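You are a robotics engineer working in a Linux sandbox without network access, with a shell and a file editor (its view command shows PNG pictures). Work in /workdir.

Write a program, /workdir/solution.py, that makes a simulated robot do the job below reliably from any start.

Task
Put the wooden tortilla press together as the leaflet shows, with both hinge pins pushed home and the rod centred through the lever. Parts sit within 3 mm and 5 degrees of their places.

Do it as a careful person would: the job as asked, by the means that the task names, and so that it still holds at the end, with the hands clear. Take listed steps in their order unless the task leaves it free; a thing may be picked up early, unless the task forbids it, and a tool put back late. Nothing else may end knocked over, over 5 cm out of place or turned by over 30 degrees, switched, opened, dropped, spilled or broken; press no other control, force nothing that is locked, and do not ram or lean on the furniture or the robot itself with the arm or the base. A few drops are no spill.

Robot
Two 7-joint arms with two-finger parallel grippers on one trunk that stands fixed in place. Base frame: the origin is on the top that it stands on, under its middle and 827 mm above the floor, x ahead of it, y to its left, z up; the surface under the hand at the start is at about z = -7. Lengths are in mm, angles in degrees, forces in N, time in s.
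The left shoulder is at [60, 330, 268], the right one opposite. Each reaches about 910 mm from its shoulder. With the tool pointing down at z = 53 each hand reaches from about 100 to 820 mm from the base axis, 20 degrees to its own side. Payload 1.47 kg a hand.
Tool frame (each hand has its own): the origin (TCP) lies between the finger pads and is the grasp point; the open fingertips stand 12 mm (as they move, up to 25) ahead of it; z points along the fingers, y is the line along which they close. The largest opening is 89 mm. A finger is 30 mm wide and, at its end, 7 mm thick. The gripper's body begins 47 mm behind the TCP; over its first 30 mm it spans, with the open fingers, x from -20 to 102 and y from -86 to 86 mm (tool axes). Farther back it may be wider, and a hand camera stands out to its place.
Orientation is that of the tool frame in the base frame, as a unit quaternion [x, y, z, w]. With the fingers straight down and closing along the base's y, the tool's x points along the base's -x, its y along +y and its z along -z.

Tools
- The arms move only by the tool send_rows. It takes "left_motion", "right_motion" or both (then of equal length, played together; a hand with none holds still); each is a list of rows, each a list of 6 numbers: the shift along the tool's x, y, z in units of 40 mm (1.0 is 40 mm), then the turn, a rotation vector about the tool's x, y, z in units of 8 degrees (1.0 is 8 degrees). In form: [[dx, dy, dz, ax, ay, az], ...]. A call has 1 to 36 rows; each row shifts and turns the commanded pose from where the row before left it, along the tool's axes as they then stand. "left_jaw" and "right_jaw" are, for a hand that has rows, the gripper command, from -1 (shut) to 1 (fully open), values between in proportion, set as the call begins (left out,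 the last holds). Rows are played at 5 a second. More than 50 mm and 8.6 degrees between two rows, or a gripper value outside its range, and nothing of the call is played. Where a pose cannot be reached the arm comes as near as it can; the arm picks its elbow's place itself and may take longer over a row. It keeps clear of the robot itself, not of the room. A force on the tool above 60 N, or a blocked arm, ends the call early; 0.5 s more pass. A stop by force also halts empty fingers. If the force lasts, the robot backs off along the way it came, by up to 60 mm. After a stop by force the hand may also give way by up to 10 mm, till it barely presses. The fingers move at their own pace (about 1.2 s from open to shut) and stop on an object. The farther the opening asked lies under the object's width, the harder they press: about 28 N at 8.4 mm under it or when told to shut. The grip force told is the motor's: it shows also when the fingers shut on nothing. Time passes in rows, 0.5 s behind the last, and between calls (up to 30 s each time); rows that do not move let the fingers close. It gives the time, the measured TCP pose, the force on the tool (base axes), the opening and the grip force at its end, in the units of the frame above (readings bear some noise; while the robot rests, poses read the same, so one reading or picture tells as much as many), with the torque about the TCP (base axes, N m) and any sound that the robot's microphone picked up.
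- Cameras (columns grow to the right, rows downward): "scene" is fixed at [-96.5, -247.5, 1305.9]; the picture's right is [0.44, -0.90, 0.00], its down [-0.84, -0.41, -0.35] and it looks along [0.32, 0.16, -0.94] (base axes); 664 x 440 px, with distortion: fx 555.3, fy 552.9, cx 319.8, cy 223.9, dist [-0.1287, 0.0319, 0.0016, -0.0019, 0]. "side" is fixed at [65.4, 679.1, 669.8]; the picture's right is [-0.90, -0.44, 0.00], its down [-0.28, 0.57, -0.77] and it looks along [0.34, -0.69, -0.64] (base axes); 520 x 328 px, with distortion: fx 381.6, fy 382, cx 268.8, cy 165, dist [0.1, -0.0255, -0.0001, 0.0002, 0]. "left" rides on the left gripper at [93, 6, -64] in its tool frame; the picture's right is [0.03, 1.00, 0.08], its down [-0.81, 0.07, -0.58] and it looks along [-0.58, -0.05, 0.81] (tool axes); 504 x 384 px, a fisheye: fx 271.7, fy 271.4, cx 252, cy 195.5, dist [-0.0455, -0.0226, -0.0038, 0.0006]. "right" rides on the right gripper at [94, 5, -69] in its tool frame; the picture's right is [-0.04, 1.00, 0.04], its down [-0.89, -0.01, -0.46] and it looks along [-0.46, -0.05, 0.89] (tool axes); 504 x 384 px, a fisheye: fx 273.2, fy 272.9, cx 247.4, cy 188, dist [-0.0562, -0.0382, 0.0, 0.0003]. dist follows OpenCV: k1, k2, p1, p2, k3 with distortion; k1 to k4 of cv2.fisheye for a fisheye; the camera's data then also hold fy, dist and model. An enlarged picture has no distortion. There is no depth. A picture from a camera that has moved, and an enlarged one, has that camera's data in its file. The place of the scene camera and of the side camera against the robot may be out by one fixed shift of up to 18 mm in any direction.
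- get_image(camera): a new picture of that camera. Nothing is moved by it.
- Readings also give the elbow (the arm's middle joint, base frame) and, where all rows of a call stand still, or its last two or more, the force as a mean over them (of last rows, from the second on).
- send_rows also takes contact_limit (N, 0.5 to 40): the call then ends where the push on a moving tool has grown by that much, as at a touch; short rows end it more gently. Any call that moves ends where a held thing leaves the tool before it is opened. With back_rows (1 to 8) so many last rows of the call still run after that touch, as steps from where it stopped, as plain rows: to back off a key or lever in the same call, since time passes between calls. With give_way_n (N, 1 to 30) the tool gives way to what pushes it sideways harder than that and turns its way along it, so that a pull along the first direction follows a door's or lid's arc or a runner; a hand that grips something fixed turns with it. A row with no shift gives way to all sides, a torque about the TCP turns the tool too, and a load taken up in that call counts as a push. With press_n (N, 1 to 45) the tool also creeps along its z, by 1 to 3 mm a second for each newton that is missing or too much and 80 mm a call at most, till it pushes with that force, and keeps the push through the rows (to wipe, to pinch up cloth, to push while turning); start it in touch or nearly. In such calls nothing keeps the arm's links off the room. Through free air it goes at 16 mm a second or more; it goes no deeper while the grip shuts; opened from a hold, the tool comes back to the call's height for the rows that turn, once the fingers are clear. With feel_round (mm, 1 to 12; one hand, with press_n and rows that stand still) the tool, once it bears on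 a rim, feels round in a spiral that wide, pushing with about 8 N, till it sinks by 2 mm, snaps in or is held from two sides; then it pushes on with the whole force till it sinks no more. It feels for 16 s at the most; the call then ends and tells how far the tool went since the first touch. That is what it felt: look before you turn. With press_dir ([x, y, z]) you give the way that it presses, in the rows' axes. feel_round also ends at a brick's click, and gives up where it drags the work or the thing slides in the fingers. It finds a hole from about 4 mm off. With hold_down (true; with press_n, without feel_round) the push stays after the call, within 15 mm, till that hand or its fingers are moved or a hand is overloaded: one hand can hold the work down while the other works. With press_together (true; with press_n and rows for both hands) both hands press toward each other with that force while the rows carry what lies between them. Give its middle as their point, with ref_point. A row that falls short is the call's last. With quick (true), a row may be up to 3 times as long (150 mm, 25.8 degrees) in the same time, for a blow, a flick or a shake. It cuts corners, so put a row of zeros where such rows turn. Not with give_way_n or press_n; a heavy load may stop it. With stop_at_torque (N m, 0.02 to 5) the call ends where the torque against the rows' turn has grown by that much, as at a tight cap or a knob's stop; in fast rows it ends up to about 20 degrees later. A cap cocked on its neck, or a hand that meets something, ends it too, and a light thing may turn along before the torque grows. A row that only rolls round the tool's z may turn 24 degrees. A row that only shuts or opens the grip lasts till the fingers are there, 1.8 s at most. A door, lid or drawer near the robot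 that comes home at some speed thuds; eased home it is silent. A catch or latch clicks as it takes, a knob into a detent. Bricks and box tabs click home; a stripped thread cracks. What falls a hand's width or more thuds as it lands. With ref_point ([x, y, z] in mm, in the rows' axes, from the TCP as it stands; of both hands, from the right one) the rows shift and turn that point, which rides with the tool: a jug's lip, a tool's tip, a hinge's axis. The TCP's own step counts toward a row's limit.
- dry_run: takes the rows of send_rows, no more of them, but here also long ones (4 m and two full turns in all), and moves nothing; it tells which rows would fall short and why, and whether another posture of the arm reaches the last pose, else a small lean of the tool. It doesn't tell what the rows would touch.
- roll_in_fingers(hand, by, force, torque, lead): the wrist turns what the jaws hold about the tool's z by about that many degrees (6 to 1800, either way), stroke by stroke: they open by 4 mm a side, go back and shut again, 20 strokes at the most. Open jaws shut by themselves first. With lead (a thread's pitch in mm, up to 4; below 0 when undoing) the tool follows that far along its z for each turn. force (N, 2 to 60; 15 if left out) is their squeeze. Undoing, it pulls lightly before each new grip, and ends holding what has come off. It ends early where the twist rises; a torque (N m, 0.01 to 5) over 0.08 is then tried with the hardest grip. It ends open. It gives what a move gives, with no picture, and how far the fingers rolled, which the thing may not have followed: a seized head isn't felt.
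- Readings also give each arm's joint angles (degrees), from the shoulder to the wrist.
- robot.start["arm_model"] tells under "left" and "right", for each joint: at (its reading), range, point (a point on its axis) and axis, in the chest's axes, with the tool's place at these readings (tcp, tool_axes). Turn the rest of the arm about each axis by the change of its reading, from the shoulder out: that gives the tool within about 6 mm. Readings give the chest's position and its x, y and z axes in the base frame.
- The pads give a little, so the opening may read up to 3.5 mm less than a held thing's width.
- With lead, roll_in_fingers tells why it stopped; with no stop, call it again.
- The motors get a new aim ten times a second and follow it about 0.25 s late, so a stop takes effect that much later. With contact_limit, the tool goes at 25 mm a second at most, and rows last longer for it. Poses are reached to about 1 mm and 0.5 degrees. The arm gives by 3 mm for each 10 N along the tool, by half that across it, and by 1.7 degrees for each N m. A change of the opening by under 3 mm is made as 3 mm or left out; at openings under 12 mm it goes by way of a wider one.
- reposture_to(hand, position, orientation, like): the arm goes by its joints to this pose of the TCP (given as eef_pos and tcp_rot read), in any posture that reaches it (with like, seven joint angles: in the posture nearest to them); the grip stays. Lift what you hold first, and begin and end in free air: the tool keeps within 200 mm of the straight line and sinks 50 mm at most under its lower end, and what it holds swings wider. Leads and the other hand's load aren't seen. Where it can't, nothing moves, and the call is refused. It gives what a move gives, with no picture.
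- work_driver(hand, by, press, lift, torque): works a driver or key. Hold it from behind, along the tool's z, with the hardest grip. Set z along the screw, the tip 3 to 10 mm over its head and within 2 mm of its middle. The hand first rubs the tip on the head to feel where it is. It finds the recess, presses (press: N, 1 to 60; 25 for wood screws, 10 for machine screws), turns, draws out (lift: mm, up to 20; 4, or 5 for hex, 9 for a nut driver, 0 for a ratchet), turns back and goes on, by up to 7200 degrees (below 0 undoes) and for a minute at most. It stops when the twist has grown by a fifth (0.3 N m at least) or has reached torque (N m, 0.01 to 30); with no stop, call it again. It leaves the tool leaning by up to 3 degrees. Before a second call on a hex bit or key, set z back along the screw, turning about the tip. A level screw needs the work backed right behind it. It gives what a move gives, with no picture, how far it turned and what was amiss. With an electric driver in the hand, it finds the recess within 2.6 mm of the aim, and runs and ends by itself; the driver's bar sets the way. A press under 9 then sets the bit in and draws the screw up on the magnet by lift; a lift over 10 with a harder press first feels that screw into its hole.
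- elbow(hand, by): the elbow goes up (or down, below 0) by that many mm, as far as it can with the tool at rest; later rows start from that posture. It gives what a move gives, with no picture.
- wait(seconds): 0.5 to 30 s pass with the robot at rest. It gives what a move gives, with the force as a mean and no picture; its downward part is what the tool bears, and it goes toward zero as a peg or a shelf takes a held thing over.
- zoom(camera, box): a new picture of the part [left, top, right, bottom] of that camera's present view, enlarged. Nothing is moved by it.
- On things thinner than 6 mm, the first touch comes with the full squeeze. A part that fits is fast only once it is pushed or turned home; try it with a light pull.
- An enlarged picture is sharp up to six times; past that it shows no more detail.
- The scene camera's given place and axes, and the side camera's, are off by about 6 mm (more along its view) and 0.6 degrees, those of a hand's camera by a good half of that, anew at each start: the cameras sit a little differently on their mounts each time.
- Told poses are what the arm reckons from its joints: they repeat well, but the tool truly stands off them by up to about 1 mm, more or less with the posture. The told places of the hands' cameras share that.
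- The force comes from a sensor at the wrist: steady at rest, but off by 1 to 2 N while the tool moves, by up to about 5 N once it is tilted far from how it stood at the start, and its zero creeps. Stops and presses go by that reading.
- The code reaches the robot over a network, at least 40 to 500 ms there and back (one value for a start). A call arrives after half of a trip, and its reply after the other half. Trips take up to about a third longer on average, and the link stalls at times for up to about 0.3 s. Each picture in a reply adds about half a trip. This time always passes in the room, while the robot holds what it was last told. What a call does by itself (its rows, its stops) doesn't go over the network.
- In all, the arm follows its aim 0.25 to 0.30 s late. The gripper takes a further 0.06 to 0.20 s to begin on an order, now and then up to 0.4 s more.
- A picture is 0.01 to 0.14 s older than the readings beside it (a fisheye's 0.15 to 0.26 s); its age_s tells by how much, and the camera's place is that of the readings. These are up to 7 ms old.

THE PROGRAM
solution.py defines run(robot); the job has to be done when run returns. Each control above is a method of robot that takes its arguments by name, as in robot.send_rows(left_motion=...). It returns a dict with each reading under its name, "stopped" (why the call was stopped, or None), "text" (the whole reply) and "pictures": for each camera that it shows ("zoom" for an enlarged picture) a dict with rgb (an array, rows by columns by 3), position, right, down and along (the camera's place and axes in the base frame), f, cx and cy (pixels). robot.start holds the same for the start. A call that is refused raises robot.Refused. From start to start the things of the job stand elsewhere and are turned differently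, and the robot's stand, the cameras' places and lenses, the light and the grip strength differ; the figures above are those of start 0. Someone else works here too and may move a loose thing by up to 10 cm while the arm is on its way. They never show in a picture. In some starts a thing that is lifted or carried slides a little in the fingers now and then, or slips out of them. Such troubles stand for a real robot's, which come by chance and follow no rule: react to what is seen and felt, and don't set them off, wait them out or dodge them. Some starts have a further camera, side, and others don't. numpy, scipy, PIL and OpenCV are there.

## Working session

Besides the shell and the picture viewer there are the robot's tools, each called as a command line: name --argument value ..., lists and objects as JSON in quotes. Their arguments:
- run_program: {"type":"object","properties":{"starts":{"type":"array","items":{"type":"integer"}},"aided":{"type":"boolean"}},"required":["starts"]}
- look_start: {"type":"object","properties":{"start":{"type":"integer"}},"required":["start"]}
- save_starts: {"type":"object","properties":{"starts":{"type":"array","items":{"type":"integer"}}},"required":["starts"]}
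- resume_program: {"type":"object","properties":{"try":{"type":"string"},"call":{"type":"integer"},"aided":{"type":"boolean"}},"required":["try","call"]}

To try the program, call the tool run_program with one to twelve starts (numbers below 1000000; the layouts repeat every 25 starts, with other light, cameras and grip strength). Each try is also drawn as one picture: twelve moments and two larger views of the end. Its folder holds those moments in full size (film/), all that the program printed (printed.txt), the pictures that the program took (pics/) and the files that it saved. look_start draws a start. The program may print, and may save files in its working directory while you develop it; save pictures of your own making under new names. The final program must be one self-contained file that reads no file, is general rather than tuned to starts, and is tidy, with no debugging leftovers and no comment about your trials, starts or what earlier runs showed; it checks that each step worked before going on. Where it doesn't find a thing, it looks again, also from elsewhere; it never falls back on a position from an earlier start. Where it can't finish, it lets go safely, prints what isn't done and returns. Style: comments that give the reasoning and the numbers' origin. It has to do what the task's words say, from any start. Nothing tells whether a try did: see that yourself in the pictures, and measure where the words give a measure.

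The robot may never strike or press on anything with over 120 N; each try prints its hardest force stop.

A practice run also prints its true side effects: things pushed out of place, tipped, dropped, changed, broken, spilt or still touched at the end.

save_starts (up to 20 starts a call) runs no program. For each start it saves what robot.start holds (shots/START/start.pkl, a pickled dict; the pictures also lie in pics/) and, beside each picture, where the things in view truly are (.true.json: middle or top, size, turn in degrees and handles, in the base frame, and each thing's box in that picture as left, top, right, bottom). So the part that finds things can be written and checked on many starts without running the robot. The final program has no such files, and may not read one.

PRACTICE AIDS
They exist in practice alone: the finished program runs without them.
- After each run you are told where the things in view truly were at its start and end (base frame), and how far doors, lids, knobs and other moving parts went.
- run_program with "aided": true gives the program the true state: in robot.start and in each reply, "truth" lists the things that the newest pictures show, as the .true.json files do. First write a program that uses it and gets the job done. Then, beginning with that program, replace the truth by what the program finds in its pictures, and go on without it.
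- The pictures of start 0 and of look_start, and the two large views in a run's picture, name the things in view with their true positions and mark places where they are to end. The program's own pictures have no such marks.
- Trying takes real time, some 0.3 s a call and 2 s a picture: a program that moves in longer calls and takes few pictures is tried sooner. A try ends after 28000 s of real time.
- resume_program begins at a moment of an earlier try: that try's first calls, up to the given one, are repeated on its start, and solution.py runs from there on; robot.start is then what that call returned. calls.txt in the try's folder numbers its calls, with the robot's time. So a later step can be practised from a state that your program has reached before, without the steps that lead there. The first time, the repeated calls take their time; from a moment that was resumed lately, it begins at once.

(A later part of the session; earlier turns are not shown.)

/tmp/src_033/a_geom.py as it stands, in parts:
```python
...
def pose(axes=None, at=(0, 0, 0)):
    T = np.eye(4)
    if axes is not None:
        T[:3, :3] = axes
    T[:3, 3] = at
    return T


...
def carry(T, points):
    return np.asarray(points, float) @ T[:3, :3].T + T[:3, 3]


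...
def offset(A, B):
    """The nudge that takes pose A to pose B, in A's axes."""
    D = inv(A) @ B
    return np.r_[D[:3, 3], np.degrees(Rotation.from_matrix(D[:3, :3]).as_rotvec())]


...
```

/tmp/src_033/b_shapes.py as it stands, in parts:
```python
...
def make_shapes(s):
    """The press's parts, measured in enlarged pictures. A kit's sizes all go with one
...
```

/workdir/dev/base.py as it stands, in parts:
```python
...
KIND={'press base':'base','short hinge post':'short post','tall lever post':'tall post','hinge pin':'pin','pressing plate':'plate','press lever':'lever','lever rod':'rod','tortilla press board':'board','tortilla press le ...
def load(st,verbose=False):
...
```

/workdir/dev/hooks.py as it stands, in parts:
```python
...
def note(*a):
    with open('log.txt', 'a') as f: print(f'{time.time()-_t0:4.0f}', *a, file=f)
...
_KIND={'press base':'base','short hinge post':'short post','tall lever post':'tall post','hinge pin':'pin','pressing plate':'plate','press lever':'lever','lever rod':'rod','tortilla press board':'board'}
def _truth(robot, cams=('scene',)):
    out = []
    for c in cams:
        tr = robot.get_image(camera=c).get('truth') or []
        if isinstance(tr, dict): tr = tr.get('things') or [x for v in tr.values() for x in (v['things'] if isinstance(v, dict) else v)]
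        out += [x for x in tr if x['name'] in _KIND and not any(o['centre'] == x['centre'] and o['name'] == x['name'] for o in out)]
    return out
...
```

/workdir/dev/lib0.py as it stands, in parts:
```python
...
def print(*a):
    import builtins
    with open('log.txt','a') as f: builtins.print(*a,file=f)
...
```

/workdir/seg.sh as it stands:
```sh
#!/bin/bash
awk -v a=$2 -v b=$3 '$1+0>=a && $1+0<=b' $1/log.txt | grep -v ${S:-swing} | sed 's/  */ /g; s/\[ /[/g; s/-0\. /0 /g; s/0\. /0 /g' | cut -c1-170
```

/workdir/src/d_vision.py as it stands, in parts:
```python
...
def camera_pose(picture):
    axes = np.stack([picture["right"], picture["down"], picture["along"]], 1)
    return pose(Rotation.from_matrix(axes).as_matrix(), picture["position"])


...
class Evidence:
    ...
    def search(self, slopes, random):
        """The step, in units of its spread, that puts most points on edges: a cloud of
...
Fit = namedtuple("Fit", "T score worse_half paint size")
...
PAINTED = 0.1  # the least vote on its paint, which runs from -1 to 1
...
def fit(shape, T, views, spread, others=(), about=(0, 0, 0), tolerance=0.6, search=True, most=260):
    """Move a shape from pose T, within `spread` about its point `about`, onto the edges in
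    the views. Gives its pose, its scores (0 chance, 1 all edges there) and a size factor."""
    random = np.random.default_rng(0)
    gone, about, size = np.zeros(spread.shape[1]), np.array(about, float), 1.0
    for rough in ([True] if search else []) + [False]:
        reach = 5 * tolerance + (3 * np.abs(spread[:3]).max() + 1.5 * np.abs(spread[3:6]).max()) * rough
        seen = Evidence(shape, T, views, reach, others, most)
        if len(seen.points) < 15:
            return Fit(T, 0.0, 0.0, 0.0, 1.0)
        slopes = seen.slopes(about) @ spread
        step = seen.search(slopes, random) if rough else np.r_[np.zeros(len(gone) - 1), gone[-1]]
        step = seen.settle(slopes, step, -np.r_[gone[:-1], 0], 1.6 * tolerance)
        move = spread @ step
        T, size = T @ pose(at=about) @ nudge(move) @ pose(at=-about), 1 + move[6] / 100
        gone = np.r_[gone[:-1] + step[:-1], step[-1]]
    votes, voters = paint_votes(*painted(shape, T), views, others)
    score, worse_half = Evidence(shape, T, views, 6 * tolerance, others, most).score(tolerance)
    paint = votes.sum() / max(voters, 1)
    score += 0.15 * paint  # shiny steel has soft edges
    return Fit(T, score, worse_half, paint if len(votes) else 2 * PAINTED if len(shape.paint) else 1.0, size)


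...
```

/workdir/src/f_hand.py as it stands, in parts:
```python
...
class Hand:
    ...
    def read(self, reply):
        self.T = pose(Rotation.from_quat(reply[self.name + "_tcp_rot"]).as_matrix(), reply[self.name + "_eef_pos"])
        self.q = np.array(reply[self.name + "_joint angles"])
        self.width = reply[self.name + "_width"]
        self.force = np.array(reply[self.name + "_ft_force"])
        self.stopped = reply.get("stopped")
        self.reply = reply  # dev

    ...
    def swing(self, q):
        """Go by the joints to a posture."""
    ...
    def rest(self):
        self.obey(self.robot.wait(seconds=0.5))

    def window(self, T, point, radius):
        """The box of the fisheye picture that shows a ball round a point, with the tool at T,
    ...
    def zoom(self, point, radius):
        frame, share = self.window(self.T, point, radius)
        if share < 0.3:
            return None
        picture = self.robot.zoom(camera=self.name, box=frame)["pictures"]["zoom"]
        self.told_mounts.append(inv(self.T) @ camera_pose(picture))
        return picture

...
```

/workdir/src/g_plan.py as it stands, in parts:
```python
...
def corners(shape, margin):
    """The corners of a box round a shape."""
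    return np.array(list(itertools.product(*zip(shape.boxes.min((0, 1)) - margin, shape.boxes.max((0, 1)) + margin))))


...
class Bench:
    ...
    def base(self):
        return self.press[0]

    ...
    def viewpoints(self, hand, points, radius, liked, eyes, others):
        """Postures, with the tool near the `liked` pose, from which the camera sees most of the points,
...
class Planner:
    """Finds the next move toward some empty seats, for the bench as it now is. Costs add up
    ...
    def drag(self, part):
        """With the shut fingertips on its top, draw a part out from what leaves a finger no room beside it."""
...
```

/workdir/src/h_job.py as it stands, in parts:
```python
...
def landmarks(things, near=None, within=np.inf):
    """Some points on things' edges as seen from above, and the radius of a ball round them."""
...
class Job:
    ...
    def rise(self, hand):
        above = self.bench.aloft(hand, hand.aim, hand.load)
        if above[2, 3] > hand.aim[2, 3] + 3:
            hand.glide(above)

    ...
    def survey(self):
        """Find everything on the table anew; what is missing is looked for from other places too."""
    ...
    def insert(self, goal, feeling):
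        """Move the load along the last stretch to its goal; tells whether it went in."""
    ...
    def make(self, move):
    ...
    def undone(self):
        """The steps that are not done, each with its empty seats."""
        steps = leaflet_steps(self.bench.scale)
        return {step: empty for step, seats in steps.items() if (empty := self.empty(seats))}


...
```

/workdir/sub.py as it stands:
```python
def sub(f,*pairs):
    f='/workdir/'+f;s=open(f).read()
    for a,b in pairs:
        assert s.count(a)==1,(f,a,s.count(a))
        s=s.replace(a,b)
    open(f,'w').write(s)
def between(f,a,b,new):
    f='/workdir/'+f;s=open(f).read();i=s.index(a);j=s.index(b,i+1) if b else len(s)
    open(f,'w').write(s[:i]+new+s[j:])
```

```bash
cd /workdir && cat > /tmp/e2.py <<'EOF'
import sys; sys.path.insert(0,'/workdir')
from sub import *
sub('src/d_vision.py',
('''    return Fit(T, score, worse_half, paint if len(votes) else 2 * PAINTED if len(shape.paint) else 1.0, size)
''','''    if not len(votes):  # bare wood has no paint to show; steel on end only just passes
        paint = 2 * PAINTED if len(shape.paint) else 1.0
    return Fit(T, score, worse_half, paint, size)
'''))
EOF
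python /tmp/e2.py; cat > dev/x_fine.py <<'EOF'

_judge0 = _judge
def _judge(robot):
    _judge0(robot); j = _job[0]; b = j.bench; h = j.hand; out = []
    if j.undone(): return
    points, radius = landmarks(b.press); eyes = []
    for _ in range(3):
        if not any(j.swing(h, q) for q in itertools.islice(b.viewpoints(h, points, 215, h.aim, eyes, []), 8)): break
        h.rest(); eyes.append((h.T @ h.mount)[:3, 3])
        for p, r in (((0, 0, 20), 180), ((0, 0, 20), 200), ((0, -112, 55), 80), ((0, 110, 25), 115)):
            frame, share = h.window(h.T, carry(b.base.T, p), r)
            if share < .3: continue
            rep = robot.zoom(camera=h.name, box=frame); pic = rep['pictures']['zoom']
            told = np.mean(h.told_mounts, 0)
            out.append(dict(pic={**pic, 'rgb': cv2.imencode('.png', pic['rgb'])[1]}, truth=rep.get('truth'), k=len(eyes), cast=h.cast, T=camera_pose(pic) @ inv(pose(Rotation.from_matrix(told[:3, :3]).as_matrix(), told[:3, 3])) @ h.mount))
    pickle.dump(dict(views=out, scale=b.scale, press=[(t.kind, t.T) for t in b.press]), open('fine.pkl', 'wb'))
EOF
cat > dev/x_drag.py <<'EOF'

_workd = Job.work
def _work3(j):
    if int(os.getcwd().split('start')[-1]) not in (34, 29): return _workd(j)
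    b = j.bench; j.survey()
    for part in [t for t in b.loose if t.kind in ('pin', 'lever') or 'post' in t.kind and abs(t.T[2, 2]) < .5]:
        try:
            m = Planner(b, []).drag(part)
            if not m: note('DRAG none', part.kind, part.T[:3, 3]); continue
            j.make(m); j.swing(j.hand, j.hand.parked)
            x = min([x for x in _truth(j.robot) if _KIND[x['name']] == part.kind], key=lambda x: np.linalg.norm(m.goal.T[:3, 3] - x['centre']))
            note('DRAG', part.kind, part.T[:3, 3], '->', m.goal.T[:3, 3], x['centre'], x['yaw'], x['tilt']); part.T = m.goal.T
        except Trouble as e: note('DRAG TROUBLE', repr(e)); j.rise(j.hand)
Job.work = _work3
EOF
python build.py x_fine x_drag
```

```text
2538 lines
```

run_program --starts '[75,76,77,78,80,81,82,83,85,86,34,29]' --aided true

```text
start 75: the program ran to its end; ended at 1215 s after 686 calls; force stops 0; side effects: none; picture: runs/034_start75/film.png
truly, at the start (base frame, mm): press base middle [342.0, 4.0, 18.0], turned -93.0 degrees; short hinge post middle [293.0, -333.0, 27.0], turned -133.0 degrees; tall lever post middle [190.0, -150.0, 49.0], turned -149.0 degrees; hinge pin middle [373.0, 351.0, 10.0], turned -23.0 degrees; short hinge post middle [511.0, -56.0, 27.0], turned 40.0 degrees; tall lever post middle [433.0, -362.0, 49.0], turned 95.0 degrees; hinge pin middle [425.0, -227.0, 10.0], turned -131.0 degrees; pressing plate middle [290.0, 215.0, 26.0], turned 83.0 degrees; press lever middle [340.0, -137.0, 14.0], turned 88.0 degrees; lever rod middle [211.0, -267.0, 17.0], turned 87.0 degrees; tortilla press board middle [352.0, 3.0, 6.0], turned -93.0 degrees; tortilla press leaflet middle [689.0, -62.0, 126.0], turned -98.0 degrees
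truly, at the end (base frame, mm): press base middle [343.0, 5.0, 18.0], turned -93.0 degrees; short hinge post middle [449.0, -68.0, 39.0], turned 87.0 degrees; tall lever post middle [231.0, -12.0, 61.0], turned 87.0 degrees; hinge pin middle [455.0, 64.0, 46.0], turned 88.0 degrees; short hinge post middle [455.0, 67.0, 39.0], turned 87.0 degrees; tall lever post middle [234.0, 33.0, 61.0], turned 87.0 degrees; hinge pin middle [449.0, -65.0, 46.0], turned -93.0 degrees; pressing plate middle [363.0, 4.0, 56.0], turned -92.0 degrees; press lever middle [343.0, 5.0, 89.0], turned -93.0 degrees; lever rod middle [233.0, 9.0, 89.0], turned -93.0 degrees; tortilla press leaflet middle [689.0, -62.0, 126.0], turned -98.0 degrees; tortilla press board middle [353.0, 4.0, 6.0], turned -93.0 degrees

start 76: the program ran to its end; ended at 973 s after 634 calls; force stops 0; side effects: none; picture: runs/034_start76/film.png
truly, at the start (base frame, mm): press base middle [293.0, 37.0, 19.0], turned -175.0 degrees; short hinge post middle [207.0, -147.0, 28.0], turned 9.0 degrees; tall lever post middle [351.0, -326.0, 49.0], turned 87.0 degrees; hinge pin middle [484.0, 278.0, 11.0], turned -29.0 degrees; short hinge post middle [505.0, -247.0, 28.0], turned -179.0 degrees; tall lever post middle [488.0, -338.0, 49.0], turned -70.0 degrees; hinge pin middle [290.0, -186.0, 11.0], turned -120.0 degrees; pressing plate middle [279.0, 311.0, 27.0], turned 73.0 degrees; press lever middle [352.0, -123.0, 15.0], turned 94.0 degrees; lever rod middle [232.0, -250.0, 18.0], turned -88.0 degrees; tortilla press board middle [347.0, 29.0, 6.0], turned -88.0 degrees; tortilla press leaflet middle [673.0, 122.0, 127.0], turned -91.0 degrees
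truly, at the end (base frame, mm): press base middle [292.0, 38.0, 19.0], turned -175.0 degrees; short hinge post middle [235.0, -75.0, 39.0], turned 5.0 degrees; tall lever post middle [260.0, 145.0, 61.0], turned -175.0 degrees; hinge pin middle [237.0, -75.0, 46.0], turned -175.0 degrees; short hinge post middle [367.0, -64.0, 39.0], turned -175.0 degrees; tall lever post middle [305.0, 149.0, 61.0], turned 5.0 degrees; hinge pin middle [365.0, -64.0, 46.0], turned 5.0 degrees; pressing plate middle [293.0, 18.0, 56.0], turned -175.0 degrees; press lever middle [291.0, 38.0, 89.0], turned -175.0 degrees; lever rod middle [282.0, 146.0, 89.0], turned 5.0 degrees; tortilla press board middle [347.0, 29.0, 6.0], turned -88.0 degrees

start 77: the program ran to its end; ended at 1439 s after 754 calls; force stops 0; side effects: none; picture: runs/034_start77/film.png
truly, at the start (base frame, mm): press base middle [353.0, 132.0, 19.0], turned 99.0 degrees; short hinge post middle [426.0, -49.0, 27.0], turned -31.0 degrees; tall lever post middle [358.0, -342.0, 48.0], turned -56.0 degrees; hinge pin middle [469.0, 345.0, 8.0], turned -173.0 degrees; short hinge post middle [370.0, -224.0, 27.0], turned 92.0 degrees; tall lever post middle [444.0, -249.0, 48.0], turned -39.0 degrees; hinge pin middle [287.0, -334.0, 11.0], turned -129.0 degrees; pressing plate middle [302.0, 346.0, 26.0], turned -179.0 degrees; press lever middle [298.0, -88.0, 15.0], turned -39.0 degrees; lever rod middle [236.0, -250.0, 18.0], turned -84.0 degrees; tortilla press board middle [332.0, 26.0, 7.0], turned -84.0 degrees; tortilla press leaflet middle [649.0, 68.0, 128.0], turned -87.0 degrees
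truly, at the end (base frame, mm): press base middle [353.0, 132.0, 19.0], turned 99.0 degrees; short hinge post middle [259.0, 52.0, 39.0], turned 99.0 degrees; tall lever post middle [454.0, 169.0, 60.0], turned 99.0 degrees; hinge pin middle [259.0, 54.0, 45.0], turned -81.0 degrees; short hinge post middle [239.0, 179.0, 39.0], turned -81.0 degrees; tall lever post middle [461.0, 127.0, 60.0], turned 99.0 degrees; hinge pin middle [240.0, 176.0, 45.0], turned 99.0 degrees; pressing plate middle [334.0, 129.0, 55.0], turned 99.0 degrees; press lever middle [353.0, 131.0, 87.0], turned 98.0 degrees; lever rod middle [457.0, 148.0, 86.0], turned 99.0 degrees; tortilla press board middle [332.0, 26.0, 7.0], turned -84.0 degrees

start 78: the program ran to its end; ended at 1335 s after 806 calls; force stops 0; side effects: none; picture: runs/034_start78/film.png
truly, at the start (base frame, mm): press base middle [369.0, 65.0, 20.0], turned -82.0 degrees; short hinge post middle [289.0, -325.0, 28.0], turned -163.0 degrees; tall lever post middle [350.0, -277.0, 50.0], turned -170.0 degrees; hinge pin middle [434.0, 351.0, 12.0], turned -90.0 degrees; short hinge post middle [522.0, -304.0, 28.0], turned 20.0 degrees; tall lever post middle [589.0, -275.0, 12.0], turned -147.0 degrees; hinge pin middle [466.0, -229.0, 12.0], turned 138.0 degrees; pressing plate middle [235.0, 284.0, 27.0], turned 95.0 degrees; press lever middle [395.0, -95.0, 16.0], turned 105.0 degrees; lever rod middle [244.0, -250.0, 18.0], turned -84.0 degrees; tortilla press board middle [341.0, 35.0, 7.0], turned -84.0 degrees; tortilla press leaflet middle [691.0, -37.0, 128.0], turned -86.0 degrees
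truly, at the end (base frame, mm): press base middle [369.0, 67.0, 20.0], turned -82.0 degrees; short hinge post middle [485.0, 16.0, 40.0], turned 97.0 degrees; tall lever post middle [257.0, 74.0, 61.0], turned 98.0 degrees; hinge pin middle [467.0, 145.0, 47.0], turned 98.0 degrees; short hinge post middle [466.0, 147.0, 40.0], turned 98.0 degrees; tall lever post middle [263.0, 30.0, 61.0], turned 98.0 degrees; hinge pin middle [484.0, 19.0, 47.0], turned -83.0 degrees; pressing plate middle [389.0, 70.0, 57.0], turned -82.0 degrees; press lever middle [367.0, 66.0, 90.0], turned -83.0 degrees; lever rod middle [260.0, 51.0, 89.0], turned 97.0 degrees; tortilla press board middle [341.0, 36.0, 7.0], turned -84.0 degrees
truly, parts that move: mill crank turns from 0 (shut) to 360 (open) degrees: -0 at the start, -0 to -0 on the way, -0 at the end

start 80: the program ran to its end; ended at 1058 s after 641 calls; force stops 0; side effects: none; picture: runs/034_start80/film.png
truly, at the start (base frame, mm): press base middle [372.0, 31.0, 20.0], turned -90.0 degrees; short hinge post middle [492.0, -347.0, 29.0], turned -146.0 degrees; tall lever post middle [525.0, -279.0, 51.0], turned 70.0 degrees; hinge pin middle [467.0, 364.0, 12.0], turned 177.0 degrees; short hinge post middle [231.0, -158.0, 29.0], turned -171.0 degrees; tall lever post middle [212.0, -300.0, 41.0], turned -162.0 degrees; hinge pin middle [371.0, -252.0, 12.0], turned 124.0 degrees; pressing plate middle [285.0, 282.0, 28.0], turned 8.0 degrees; press lever middle [405.0, -131.0, 16.0], turned 109.0 degrees; lever rod middle [257.0, -267.0, 19.0], turned -88.0 degrees; tortilla press board middle [375.0, 12.0, 8.0], turned -88.0 degrees; tortilla press leaflet middle [719.0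, 67.0, 128.0], turned -81.0 degrees
truly, at the end (base frame, mm): press base middle [372.0, 31.0, 20.0], turned -90.0 degrees; short hinge post middle [480.0, 97.0, 41.0], turned -90.0 degrees; tall lever post middle [262.0, 54.0, 62.0], turned 90.0 degrees; hinge pin middle [480.0, 95.0, 48.0], turned 90.0 degrees; short hinge post middle [480.0, -36.0, 41.0], turned -90.0 degrees; tall lever post middle [263.0, 10.0, 62.0], turned 90.0 degrees; hinge pin middle [480.0, -33.0, 48.0], turned -90.0 degrees; pressing plate middle [392.0, 31.0, 57.0], turned -90.0 degrees; press lever middle [371.0, 32.0, 91.0], turned -91.0 degrees; lever rod middle [262.0, 30.0, 90.0], turned -91.0 degrees; tortilla press board middle [375.0, 12.0, 8.0], turned -88.0 degrees

start 81: the program ran to its end; ended at 1972 s after 1194 calls; force stops 0; side effects: none; picture: runs/034_start81/film.png
truly, at the start (base frame, mm): press base middle [346.0, -65.0, 14.0], turned -98.0 degrees; short hinge post middle [521.0, -417.0, 13.0], turned -138.0 degrees; tall lever post middle [193.0, -264.0, 33.0], turned 85.0 degrees; hinge pin middle [563.0, 271.0, 5.0], turned -158.0 degrees; short hinge post middle [522.0, -144.0, 22.0], turned -1.0 degrees; tall lever post middle [439.0, -267.0, 42.0], turned 80.0 degrees; hinge pin middle [416.0, -333.0, 6.0], turned 151.0 degrees; pressing plate middle [343.0, 210.0, 21.0], turned 12.0 degrees; press lever middle [379.0, -205.0, 10.0], turned 86.0 degrees; lever rod middle [241.0, -299.0, 12.0], turned 84.0 degrees; tortilla press board middle [386.0, -52.0, 2.0], turned -96.0 degrees; tortilla press leaflet middle [738.0, 3.0, 123.0], turned -106.0 degrees
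truly, at the end (base frame, mm): press base middle [346.0, -65.0, 14.0], turned -98.0 degrees; short hinge post middle [437.0, -143.0, 33.0], turned -98.0 degrees; tall lever post middle [193.0, -264.0, 33.0], turned 85.0 degrees; hinge pin middle [565.0, 271.0, 9.0], turned -158.0 degrees; short hinge post middle [602.0, 286.0, 12.0], turned 21.0 degrees; tall lever post middle [439.0, -267.0, 42.0], turned 80.0 degrees; hinge pin middle [497.0, 40.0, 6.0], turned -179.0 degrees; pressing plate middle [364.0, -69.0, 49.0], turned -99.0 degrees; press lever middle [379.0, -205.0, 10.0], turned 86.0 degrees; lever rod middle [241.0, -299.0, 12.0], turned 84.0 degrees; tortilla press board middle [386.0, -52.0, 2.0], turned -96.0 degrees; tortilla press leaflet middle [738.0, 3.0, 123.0], turned -106.0 degrees
truly, parts that move: mill setting screw turns from 0 (shut) to 180 (open) degrees: 109.5 at the start, 109.5 to 109.5 on the way, 109.5 at the end
Gave up: the short post is not where it was
Not done: short posts in the wide-set mortises; hinge pins pushed home; tall posts in the close-set mortises; lever between the tall posts; rod centred through the lever

start 82: the program ran to its end; ended at 1050 s after 649 calls; force stops 0; side effects: none; picture: runs/034_start82/film.png
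truly, at the start (base frame, mm): press base middle [335.0, -31.0, 19.0], turned -95.0 degrees; short hinge post middle [492.0, -119.0, 28.0], turned 0.0 degrees; tall lever post middle [495.0, -45.0, 49.0], turned -171.0 degrees; hinge pin middle [441.0, 95.0, 11.0], turned 117.0 degrees; short hinge post middle [493.0, -197.0, 28.0], turned 174.0 degrees; tall lever post middle [391.0, -359.0, 49.0], turned -103.0 degrees; hinge pin middle [250.0, -250.0, 11.0], turned 106.0 degrees; pressing plate middle [290.0, 158.0, 27.0], turned -99.0 degrees; press lever middle [342.0, -182.0, 15.0], turned 78.0 degrees; lever rod middle [195.0, -298.0, 18.0], turned -95.0 degrees; tortilla press board middle [345.0, -32.0, 6.0], turned -95.0 degrees; tortilla press leaflet middle [702.0, -103.0, 126.0], turned -106.0 degrees
truly, at the end (base frame, mm): press base middle [336.0, -33.0, 19.0], turned -95.0 degrees; short hinge post middle [438.0, -110.0, 39.0], turned 85.0 degrees; tall lever post middle [228.0, -1.0, 61.0], turned 85.0 degrees; hinge pin middle [439.0, -108.0, 46.0], turned -95.0 degrees; short hinge post middle [451.0, 24.0, 40.0], turned -95.0 degrees; tall lever post middle [223.0, -46.0, 61.0], turned -95.0 degrees; hinge pin middle [451.0, 22.0, 47.0], turned 86.0 degrees; pressing plate middle [356.0, -35.0, 56.0], turned -96.0 degrees; press lever middle [335.0, -32.0, 90.0], turned -94.0 degrees; lever rod middle [226.0, -23.0, 89.0], turned -96.0 degrees; tortilla press board middle [345.0, -32.0, 6.0], turned -95.0 degrees; tortilla press leaflet middle [702.0, -103.0, 126.0], turned -106.0 degrees

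start 83: the program ran to its end; ended at 1138 s after 772 calls; force stops 0; side effects: none; picture: runs/034_start83/film.png
truly, at the start (base frame, mm): press base middle [398.0, 57.0, 23.0], turned 104.0 degrees; short hinge post middle [249.0, -346.0, 32.0], turned 78.0 degrees; tall lever post middle [575.0, -158.0, 9.0], turned -152.0 degrees; hinge pin middle [497.0, 226.0, 13.0], turned -151.0 degrees; short hinge post middle [406.0, -347.0, 32.0], turned -143.0 degrees; tall lever post middle [421.0, -233.0, 52.0], turned -132.0 degrees; hinge pin middle [462.0, -123.0, 16.0], turned -3.0 degrees; pressing plate middle [337.0, 249.0, 31.0], turned 87.0 degrees; press lever middle [290.0, -122.0, 19.0], turned 59.0 degrees; lever rod middle [254.0, -260.0, 22.0], turned 94.0 degrees; tortilla press leaflet middle [690.0, 66.0, 132.0], turned -82.0 degrees; tortilla press board middle [357.0, 11.0, 11.0], turned -86.0 degrees
truly, at the end (base frame, mm): press base middle [399.0, 57.0, 23.0], turned 104.0 degrees; short hinge post middle [314.0, -30.0, 43.0], turned 104.0 degrees; tall lever post middle [496.0, 103.0, 64.0], turned 104.0 degrees; hinge pin middle [314.0, -27.0, 49.0], turned -76.0 degrees; short hinge post middle [283.0, 94.0, 43.0], turned -76.0 degrees; tall lever post middle [506.0, 63.0, 64.0], turned -76.0 degrees; hinge pin middle [283.0, 92.0, 49.0], turned 104.0 degrees; pressing plate middle [381.0, 53.0, 59.0], turned 104.0 degrees; press lever middle [400.0, 58.0, 91.0], turned 104.0 degrees; lever rod middle [501.0, 84.0, 90.0], turned 104.0 degrees; tortilla press leaflet middle [690.0, 66.0, 132.0], turned -82.0 degrees; tortilla press board middle [358.0, 11.0, 11.0], turned -86.0 degrees

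start 85: the program ran to its end; ended at 1133 s after 738 calls; force stops 0; side effects: none; picture: runs/034_start85/film.png
truly, at the start (base frame, mm): press base middle [340.0, 3.0, 23.0], turned -96.0 degrees; short hinge post middle [353.0, -299.0, 32.0], turned 140.0 degrees; tall lever post middle [201.0, -200.0, 54.0], turned -137.0 degrees; hinge pin middle [461.0, 334.0, 15.0], turned -149.0 degrees; short hinge post middle [501.0, -380.0, 32.0], turned -112.0 degrees; tall lever post middle [435.0, -338.0, 54.0], turned -35.0 degrees; hinge pin middle [509.0, -153.0, 15.0], turned -93.0 degrees; pressing plate middle [301.0, 225.0, 31.0], turned -6.0 degrees; press lever middle [352.0, -149.0, 19.0], turned 90.0 degrees; lever rod middle [233.0, -299.0, 22.0], turned 92.0 degrees; tortilla press board middle [349.0, -16.0, 11.0], turned -88.0 degrees; tortilla press leaflet middle [713.0, 22.0, 131.0], turned -85.0 degrees
truly, at the end (base frame, mm): press base middle [344.0, 7.0, 23.0], turned -94.0 degrees; short hinge post middle [447.0, -68.0, 44.0], turned -95.0 degrees; tall lever post middle [231.0, -6.0, 66.0], turned 86.0 degrees; hinge pin middle [447.0, -65.0, 51.0], turned -95.0 degrees; short hinge post middle [457.0, 66.0, 44.0], turned 86.0 degrees; tall lever post middle [235.0, 39.0, 66.0], turned 85.0 degrees; hinge pin middle [457.0, 64.0, 51.0], turned 86.0 degrees; pressing plate middle [363.0, 7.0, 61.0], turned -94.0 degrees; press lever middle [343.0, 8.0, 95.0], turned -95.0 degrees; lever rod middle [232.0, 14.0, 94.0], turned 85.0 degrees; tortilla press leaflet middle [713.0, 22.0, 131.0], turned -85.0 degrees; tortilla press board middle [349.0, -16.0, 11.0], turned -88.0 degrees

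start 86: the program ran to its end; ended at 1028 s after 627 calls; force stops 0; side effects: none; picture: runs/034_start86/film.png
truly, at the start (base frame, mm): press base middle [331.0, 29.0, 13.0], turned -88.0 degrees; short hinge post middle [265.0, -251.0, 22.0], turned 47.0 degrees; tall lever post middle [416.0, -315.0, 42.0], turned -117.0 degrees; hinge pin middle [468.0, 175.0, 4.0], turned -136.0 degrees; short hinge post middle [505.0, -28.0, 12.0], turned 114.0 degrees; tall lever post middle [326.0, -262.0, 42.0], turned -127.0 degrees; hinge pin middle [177.0, -331.0, -3.0], turned 63.0 degrees; pressing plate middle [230.0, 263.0, 21.0], turned 11.0 degrees; press lever middle [355.0, -101.0, 10.0], turned 99.0 degrees; lever rod middle [230.0, -245.0, 12.0], turned -86.0 degrees; tortilla press leaflet middle [688.0, -17.0, 123.0], turned -74.0 degrees; tortilla press board middle [329.0, 23.0, 2.0], turned -86.0 degrees
truly, at the end (base frame, mm): press base middle [332.0, 29.0, 13.0], turned -88.0 degrees; short hinge post middle [436.0, -31.0, 33.0], turned 92.0 degrees; tall lever post middle [227.0, 46.0, 53.0], turned -88.0 degrees; hinge pin middle [436.0, -29.0, 39.0], turned -88.0 degrees; short hinge post middle [432.0, 95.0, 33.0], turned -88.0 degrees; tall lever post middle [230.0, 4.0, 53.0], turned -88.0 degrees; hinge pin middle [432.0, 93.0, 40.0], turned 92.0 degrees; pressing plate middle [350.0, 29.0, 49.0], turned -88.0 degrees; press lever middle [331.0, 29.0, 80.0], turned -88.0 degrees; lever rod middle [228.0, 24.0, 80.0], turned -88.0 degrees; tortilla press leaflet middle [688.0, -17.0, 123.0], turned -74.0 degrees; tortilla press board middle [329.0, 23.0, 2.0], turned -86.0 degrees

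start 34: the program ran to its end; ended at 188 s after 106 calls; force stops 0; side effects: none; picture: runs/034_start34/film.png
truly, at the start (base frame, mm): press base middle [267.0, 33.0, 14.0], turned 7.0 degrees; short hinge post middle [595.0, -156.0, 2.0], turned -7.0 degrees; tall lever post middle [159.0, -192.0, 0.0], turned -13.0 degrees; hinge pin middle [498.0, 185.0, 6.0], turned -165.0 degrees; short hinge post middle [584.0, -2.0, 6.0], turned 141.0 degrees; tall lever post middle [453.0, -161.0, 43.0], turned 168.0 degrees; hinge pin middle [444.0, -357.0, -3.0], turned -173.0 degrees; pressing plate middle [329.0, 278.0, 22.0], turned 97.0 degrees; press lever middle [390.0, -127.0, 10.0], turned 108.0 degrees; lever rod middle [270.0, -245.0, 13.0], turned 94.0 degrees; tortilla press board middle [373.0, 29.0, 2.0], turned -86.0 degrees; tortilla press leaflet middle [718.0, -74.0, 123.0], turned -90.0 degrees
truly, at the end (base frame, mm): press base middle [267.0, 33.0, 14.0], turned 7.0 degrees; short hinge post middle [580.0, -127.0, 2.0], turned -176.0 degrees; tall lever post middle [159.0, -192.0, 0.0], turned -13.0 degrees; hinge pin middle [498.0, 185.0, 6.0], turned -165.0 degrees; short hinge post middle [580.0, -36.0, 6.0], turned 140.0 degrees; tall lever post middle [453.0, -161.0, 43.0], turned 168.0 degrees; hinge pin middle [444.0, -357.0, -3.0], turned -173.0 degrees; pressing plate middle [329.0, 278.0, 22.0], turned 97.0 degrees; press lever middle [390.0, -127.0, 10.0], turned 108.0 degrees; lever rod middle [270.0, -245.0, 13.0], turned 94.0 degrees

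start 29: the program ran to its end; ended at 191 s after 99 calls; force stops 0; side effects: none; picture: runs/034_start29/film.png
truly, at the start (base frame, mm): press base middle [364.0, 5.0, 22.0], turned -95.0 degrees; short hinge post middle [449.0, -196.0, 30.0], turned -54.0 degrees; tall lever post middle [545.0, 23.0, 42.0], turned -114.0 degrees; hinge pin middle [603.0, 243.0, 5.0], turned -78.0 degrees; short hinge post middle [293.0, -211.0, 30.0], turned -88.0 degrees; tall lever post middle [151.0, -131.0, 8.0], turned 141.0 degrees; hinge pin middle [420.0, -368.0, 11.0], turned -56.0 degrees; pressing plate middle [349.0, 267.0, 29.0], turned 68.0 degrees; press lever middle [502.0, -293.0, 18.0], turned -7.0 degrees; lever rod middle [230.0, -247.0, 21.0], turned 85.0 degrees; tortilla press board middle [374.0, 4.0, 10.0], turned -95.0 degrees; tortilla press leaflet middle [682.0, -135.0, 131.0], turned -96.0 degrees
truly, at the end (base frame, mm): press base middle [364.0, 5.0, 22.0], turned -95.0 degrees; short hinge post middle [449.0, -196.0, 30.0], turned -54.0 degrees; tall lever post middle [545.0, 23.0, 42.0], turned -114.0 degrees; hinge pin middle [603.0, 243.0, 5.0], turned -78.0 degrees; short hinge post middle [293.0, -211.0, 30.0], turned -88.0 degrees; tall lever post middle [118.0, -121.0, 8.0], turned -172.0 degrees; hinge pin middle [421.0, -368.0, 11.0], turned -56.0 degrees; pressing plate middle [349.0, 267.0, 29.0], turned 68.0 degrees; press lever middle [530.0, -295.0, 9.0], turned -93.0 degrees; lever rod middle [230.0, -247.0, 21.0], turned 85.0 degrees
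```

```bash
cd /workdir; cat > tr.sh <<'EOF'
#!/bin/bash
for d in runs/$1_start*; do echo "== $d"; grep -E "TROUBLE|JUDGE|SURVEY ERR|NOWAY|DRY|SLIP|DRAG|Traceback" $d/log.txt | grep -v "slipped out" | sed 's/  */ /g; s/\[ /[/g; s/TROUBLE //; s/JUDGE DONE//' | cut -c1-${2:-130}; done
EOF
chmod +x tr.sh; ./tr.sh 034
```

```text
== runs/034_start29
 461 DRAG lever [503.47 -291.99 18.95] -> [529.31 -272.66 17.83] [530.0, -295.0, 9.0] -93.0 90
 461 DRAG none pin [603.14 242.02 4.67]
 461 DRAG none pin [419.91 -367.9 13.59]
 507 DRAG tall post [150.97 -131.37 7.79] -> [117. -119.98 7.73] [118.0, -121.0, 8.0] -172.0 90
 509  9 short 128.7 tall 284.5 pin 232.6 short 220.7 tall 188.7 pin 307.9 plate 267.7 lever 353.2 rod 272.5
== runs/034_start34
 520 SURVEY ERR pin [444.82 -357.66 1.79] 4.9 [[498.0, 185.0, 6.0], [444.0, -357.0, -3.0]]
 520 DRAG none lever [392.4 -127.83 9.58]
 520 DRAG none pin [496.24 185.41 6.82]
 552 DRAG Trouble('the pin lies otherwise than thought')
 552 DRAG none tall post [159.1 -194.15 -1.11]
 588 DRAG short post [595.03 -155.41 2.41] -> [578.9 -125.99 1.55] [580.0, -127.0, 2.0] -176.0 90
 625 DRAG short post [584.12 -1.56 6.57] -> [579.2 -36.1 6.42] [580.0, -36.0, 6.0] 140.0 90
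 628  9 short 377.9 tall 162.3 pin 189.6 short 318.4 tall 177.7 pin 519.4 plate 235.9 lever 212.9 rod 185.9
== runs/034_start75
1590  9 short 0.7 tall 0.6 pin 0.5 short 0.4 tall 0.8 pin 1.1 plate 0.8 lever 2.0 rod 1.4
== runs/034_start76
1518  9 short 0.6 tall 0.5 pin 1.5 short 0.7 tall 0.2 pin 1.2 plate 0.8 lever 2.2 rod 1.4
== runs/034_start77
 700 Trouble('the pin lies otherwise than thought')
 772 NoWay('the other hand cannot hold the press')
1701 Trouble('the tall post does not go in')
2121  9 short 0.6 tall 1.1 pin 1.5 short 0.5 tall 0.5 pin 0.8 plate 0.6 lever 2.3 rod 1.8
== runs/034_start78
 582 Trouble('the plate has turned in the fingers')
 613 NOWAY right [58. 27. 15. 93. -2. 48. -24.] [73. 31. 0. 67. 5. 69. -24.] y: it found no way there; nothing moved
 622 Lost('the plate is not where it was')
1898  9 short 0.6 tall 1.1 pin 1.0 short 1.2 tall 1.2 pin 1.0 plate 0.3 lever 0.8 rod 1.9
== runs/034_start80
1777  9 short 0.9 tall 0.5 pin 1.1 short 0.5 tall 1.5 pin 0.7 plate 0.6 lever 1.4 rod 1.5
== runs/034_start81
 467 Trouble('the pin lies otherwise than thought')
 620 Trouble('the pin does not go in')
 823 SLIP at [475.8 40.9 156.2]
 970 Lost('the short post is not where it was')
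1113 SURVEY ERR short post [551.27 22.53 22.67] 201.4 [[437.0, -143.0, 33.0], [602.0, 286.0, 12.0]]
1178 Lost('the short post is not where it was')
1302 SURVEY ERR short post [438.32 -37.73 71.09] 112.0 [[437.0, -143.0, 33.0], [602.0, 286.0, 12.0]]
1385 Lost('the short post is not where it was')
1540 SURVEY ERR short post [448.58 -20.36 27.2 ] 123.3 [[437.0, -143.0, 33.0], [602.0, 286.0, 12.0]]
1542 Lost('no hand can bring a short post to its place')
1675 SURVEY ERR short post [560.13 95.21 14.77] 195.3 [[437.0, -143.0, 33.0], [602.0, 286.0, 12.0]]
1745 Lost('the short post is not where it was')
1867 SURVEY ERR short post [420.23 -13.32 73.16] 136.8 [[437.0, -143.0, 33.0], [602.0, 286.0, 12.0]]
1943 Lost('the short post is not where it was')
2060 SURVEY ERR short post [449.53 -18.44 49.15] 126.2 [[437.0, -143.0, 33.0], [602.0, 286.0, 12.0]]
2087 Lost('the short post is not where it was')
2206 SURVEY ERR short post [564.28 161.6 22.7 ] 130.4 [[437.0, -143.0, 33.0], [602.0, 286.0, 12.0]]
2333 Lost('the short post is not where it was')
2453 SURVEY ERR short post [425.58 -14.18 65.04] 133.2 [[437.0, -143.0, 33.0], [602.0, 286.0, 12.0]]
2500 Lost('the short post is not where it was')
2621 SURVEY ERR short post [136.99 -352.93 13.8 ] 366.7 [[437.0, -143.0, 33.0], [602.0, 286.0, 12.0]]
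2623 Lost('no hand can bring a short post to its place')
2774 SURVEY ERR short post [433.53 -79.32 71.47] 74.5 [[437.0, -143.0, 33.0], [602.0, 286.0, 12.0]]
2880 Lost('the short post is not where it was')
3011 SURVEY ERR short post [450.71 -8.21 49.47] 136.5 [[437.0, -143.0, 33.0], [602.0, 286.0, 12.0]]
3085 Lost('the short post is not where it was')
3087  9 short 1.4 tall 200.2 pin 313.0 short 337.2 tall 280.0 pin 80.8 plate 1.7 lever 161.0 rod 258.8
== runs/034_start82
1781  9 short 1.4 tall 1.1 pin 1.8 short 0.5 tall 0.9 pin 1.2 plate 1.0 lever 1.4 rod 1.8
== runs/034_start83
 894 Lost('the other hand missed the press')
1948  9 short 0.5 tall 0.7 pin 1.2 short 0.5 tall 1.3 pin 1.6 plate 1.4 lever 1.0 rod 1.6
== runs/034_start85
1589  9 short 1.4 tall 1.3 pin 1.6 short 1.4 tall 1.2 pin 1.8 plate 2.3 lever 1.4 rod 1.9
== runs/034_start86
1436  9 short 1.0 tall 0.8 pin 1.9 short 0.7 tall 1.0 pin 1.1 plate 1.7 lever 0.9 rod 1.4
```

```bash
cd /workdir && S='-E swing|pic' ./seg.sh runs/034_start81 520 700 | cut -c1-150 | head -70
```

```text
 523 in hand pin 1.06 1.004 [0.03 -0.11 -0.07 -0.02 0.01 0.41]
 523 glance 54
 525 refit press 1 0.92 [-0.21 -0.1 0.01 0 0 -0.03]
 530 glide l [-24.6 0 91.8 0 0 -0.4] err [0.02 -0.24 -0.25 0.11 -0.09 0.15] F [-0.6 -0.5 -0.2] w 16.3 None 379.3
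 532 jaws 0 0.0 21.5 [-0.4 0.5 -0.6] 381.4
 541 BRACE right [438.88 -138.07 81.85] 20
 545 glide r [22. 0 60.5 0 0 0 ] err [0.78 -0.72 0.31 -0.06 0 -0.05] F [-0.4 0.4 -0.8] w 0.0 None 391.3
 553 press r 38 {'give_way_n': 2, 'hold_down': True} [2.7 -1.4 6.6 0.2 1.3 0 ] F [0.5 2.2 36.7] None 395.4
 556 in hand pin 1.03 1.002 [0.01 -0.07 -0.03 0 0.01 0.02]
 556 glance 48
 557 refit press 1 0.9 [0.41 0.45 0.03 0 0 0.07]
 560 glide l [4.3 -0.3 1.1 0 0 -0.1] err [0.76 0.14 -0.47 0.13 -0.08 -0.09] F [-0.5 -0.6 -0.3] w 16.3 None 398.1
 562 glide l [7.7 0 2.1 0 0 0 ] err [-1.48 -0.09 -0.51 0.14 -0.24 -0.25] F [-0.5 2.6 0.2] w 16.3 None 399.4
 565 glide l [6.8 0.2 1.7 0 0 0 ] err [-5.96 -0.47 -2.1 0.06 -0.31 -0.26] F [-1.6 10.8 2.1] w 16.3 None 400.7
 567 glide l [3.9 0.7 0.4 0 0 0 ] err [-8.69 -1.14 -2.44 0.16 -0.58 -0.58] F [-0.7 13.7 2.5] w 16.3 None 401.8
 569 glide l [2.7 0.6 0.2 0 0 0 ] err [-9.94 -1.48 -2.35 0.1 -0.65 -0.76] F [-0.1 16.3 1.6] w 16.3 None 402.7
 571 glide l [1.6 0.5 0.2 0 0 0 ] err [-10.71 -1.7 -2.33 0.11 -0.81 -0.92] F [0.5 17.3 1.4] w 16.3 None 403.6
 574 glide l [-10.9 -2. -1.5 0 0 0 ] err [0.04 -0.09 -0.35 0.24 -0.17 -0.32] F [0 1.9 -0.7] w 16.3 None 404.9
 577 glide l [-11.7 -0.1 -3.1 0 0 0 ] err [7.29 0.64 1.16 0.28 0.24 0.18] F [0 -10.5 -2.4] w 16.3 None 406.6
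 579 glide l [-3.9 0 -1. 0 0 0 ] err [10.27 0.99 2.16 0.18 0.48 0.49] F [-1.4 -14.2 -1.3] w 16.3 None 407.7
 582 in hand pin 0.87 1.002 [0.06 -0.04 -0.03 0 0.01 -0.01]
 582 glance 49
 584 refit press 1 0.49 [0.62 0.12 0 0 0 -0.12]
 586 glide l [4.4 -0.2 1.2 0 0 0.1] err [5.3 1.1 -0.54 -0.03 0.42 0.25] F [-2.4 -5.4 1.6] w 16.3 None 410.4
 588 glide l [7.6 -0.3 2.6 0 0 0 ] err [-0.08 0.49 -0.54 0.16 -0.07 -0.21] F [-1.1 1.8 0.4] w 16.3 None 411.7
 590 glide l [5.1 0 1.7 0 0 0 ] err [-2.95 -0.32 -1.3 0.15 -0.23 -0.21] F [-1.3 6.1 1.6] w 16.3 None 412.8
 592 glide l [3.6 0.4 0.8 0 0 0 ] err [-5.75 -0.69 -1.93 0.08 -0.31 -0.31] F [-1.8 11.3 3.2] w 16.3 None 413.9
 594 glide l [1.7 0.7 -0.1 0 0 0 ] err [-7.25 -1.28 -1.9 0.01 -0.39 -0.48] F [0.1 13. 1.9] w 16.3 None 414.8
 597 glide l [-7.2 -0.6 -2.2 0 0 0 ] err [-0.17 -0.44 0.38 0.18 -0.08 -0.3 ] F [1.1 1.4 -1. ] w 16.3 None 415.9
 600 glide l [-10.8 -0.1 -2.9 0 0 0 ] err [6.65 0.43 1.88 0.22 0.33 0.21] F [0.1 -9.3 -2.1] w 16.3 None 417.4
 602 glide l [-3.9 0 -1. 0 0 0 ] err [9.11 1.18 1.92 0.05 0.5 0.35] F [-0.3 -13.2 -1.9] w 16.3 None 418.4
 605 glide l [24.4 0.2 -91.9 0 0 0 ] err [1.07 0.21 -0.19 -0.01 0.1 -0.07] F [-0.3 -0.6 -0.3] w 16.3 None 419.9
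 610 press r 1 {'give_way_n': 2} [3.3 7.9 -1.5 -1.5 0.7 1. ] F [-0.3 0.7 0.7] None 422.6
 613 glide r [-22.1 1.9 -68.1 0 0 0 ] err [-1.16 0 1.02 0 0 0 ] F [-0.5 -0.1 -0.6] w 0.0 None 424.7
 620 TROUBLE Trouble('the pin does not go in')
 624 MOVE pin left 0.99 [532.08 257.74 29.96] -> [562.34 270.33 4.28] False lean 5 5 [-36.82 -0.22 19.44] [0.97 0.01 0.26] 0
 631 in hand pin 0.57 1.0 [0.02 0.05 1.17 0.13 0 -0.79]
 633 glide l [0 -0.1 -1.2 -0.1 0 0.8] err [0.68 -0.18 0.02 -0.11 0.09 -0.33] F [-0.3 -0.4 0.1] w 16.3 None 438.5
 640 glide l [-9.6 -0.2 117.9 0 0 0 ] err [0.34 0.39 -1.26 -0.07 0.46 -0.23] F [-1.3 -0.8 2.4] w 16.3 None 444.0
 645 glide l [-1.3 0 15.9 0 0 0 ] err [0.87 -0.18 -2.32 -0.07 0.45 -0.21] F [-1.1 -0.9 2.8] w 16.3 None 447.4
 647 jaws 26.3 26.0 0.1 [-0.3 -0.4 0 ] 448.5
 648 glide l [2.8 0 -34.9 0 0 0 ] err [0.46 0.3 -0.65 0.13 0.03 -0.2 ] F [-0.3 -0.5 0.1] w 26.0 None 449.6
 649 glide l [7.3 0.1 -89.3 0 0 0 ] err [-0.75 -0.18 -0.66 0.13 0.03 -0.2 ] F [-0.3 -0.6 0.2] w 26.0 None 451.1
 651 jaws 89.0 88.4 0.0 [-0.5 -0.6 0.1] 453.3
 655 jaws 89.0 88.4 0.1 [-0.5 -0.6 0.2] 456.5
 657 refit pin 2 0.46 0.23 [-0.83 -0.64 -2.73 0 -2.78 0.36]
 657 SEEN pin None
 680 MOVE pin right 9.09 [429.48 -339.68 28.15] -> [440 40 5.91] False lean 6 6 [13.19 0 22.91] [1. 0 -0.] 23.4288
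```

```bash
cd /workdir && cat > dev/t_fine0.py <<'EOF'
exec(open('/workdir/dev/base.py').read())
D=pickle.load(open('runs/034_start82/fine.pkl','rb'));SH=make_shapes(D['scale'])
print(len(D['views']),D['scale'])
for v in D['views'][:4:2]:
    tr=v['truth']
    if isinstance(tr,dict): print(list(tr));tr=tr.get('things') or [x for w in tr.values() for x in (w['things'] if isinstance(w,dict) else w)]
    p=v['pic'];print('view',v['k'],p['f'],offset(camera_pose(p),v['T']))
    for x in tr:
        k=KIND.get(x['name'])
        if k in ('board','leaflet',None): continue
        T=min([T for kk,T in D['press'] if kk==k],key=lambda T:np.linalg.norm(T[:3,3]-x['centre']))
        o=[]
        for C in (camera_pose(p),v['T']):
            q=carry(inv(C)@T,corners(SH[k],0));u=q[:,:2]/q[:,2:]*p['f']+(p['cx'],p['cy']);o.append((np.r_[u.min(0),u.max(0)]-x['box']).round(1))
        print(k,x['box'],*o)
EOF
python dev/t_fine0.py
```

```text
12 0.9928
view 1 553.3 [-3.42 -0.44 -7.61 -0.   -0.2  -0.02]Traceback (most recent call last):
  File "/workdir/dev/t_fine0.py", line 14, in <module>
    q=carry(inv(C)@T,corners(SH[k],0));u=q[:,:2]/q[:,2:]*p['f']+(p['cx'],p['cy']);o.append((np.r_[u.min(0),u.max(0)]-x['box']).round(1))
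                                                                                                                     ~^^^^^^^
KeyError: 'box'
```

```bash
cd /workdir && python - <<'EOF'
import pickle
D=pickle.load(open('runs/034_start82/fine.pkl','rb'))
print(D['views'][0]['truth'][:2]); print(D['views'][0]['pic'].keys())
EOF
ls runs/034_start82/pics | tail -4; for d in runs/03[034]_start*; do grep -E "glide" $d/log.txt | python -c "
import sys,re,numpy as np
F=[np.linalg.norm([float(x) for x in re.search(r'F \[(.*?)\]',l).group(1).split()][:2]) for l in sys.stdin if float(re.search(r' w (\S+)',l).group(1))>3]
print(round(max(F)),end=' ')"; done
```

```text
[{'name': 'press base', 'centre': [336.0, -33.0, 19.0], 'size': [179.0, 268.0, 30.0], 'yaw': -95.0, 'tilt': 0, 'foot_top_z': [4.0, 34.0]}, {'name': 'short hinge post', 'centre': [438.0, -110.0, 39.0], 'size': [24.0, 34.0, 48.0], 'yaw': 85.0, 'tilt': 0, 'foot_top_z': [16.0, 63.0]}]
dict_keys(['position', 'right', 'down', 'along', 'f', 'cx', 'cy', 'age_s', 'rgb'])
701_zoom.json
701_zoom.png
702_zoom.json
702_zoom.png
16 9 20 20 18 11 17 19 6 13 17 18 17 3 17 19 18 16 6 15 5 20 19 8 17 17 12 19 15 Traceback (most recent call last):
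  File "<string>", line 4, in <module>
    print(round(max(F)),end=' ')
                ~~~^^^
ValueError: max() iterable argument is empty
Traceback (most recent call last):
  File "<string>", line 4, in <module>
    print(round(max(F)),end=' ')
                ~~~^^^
ValueError: max() iterable argument is empty
```

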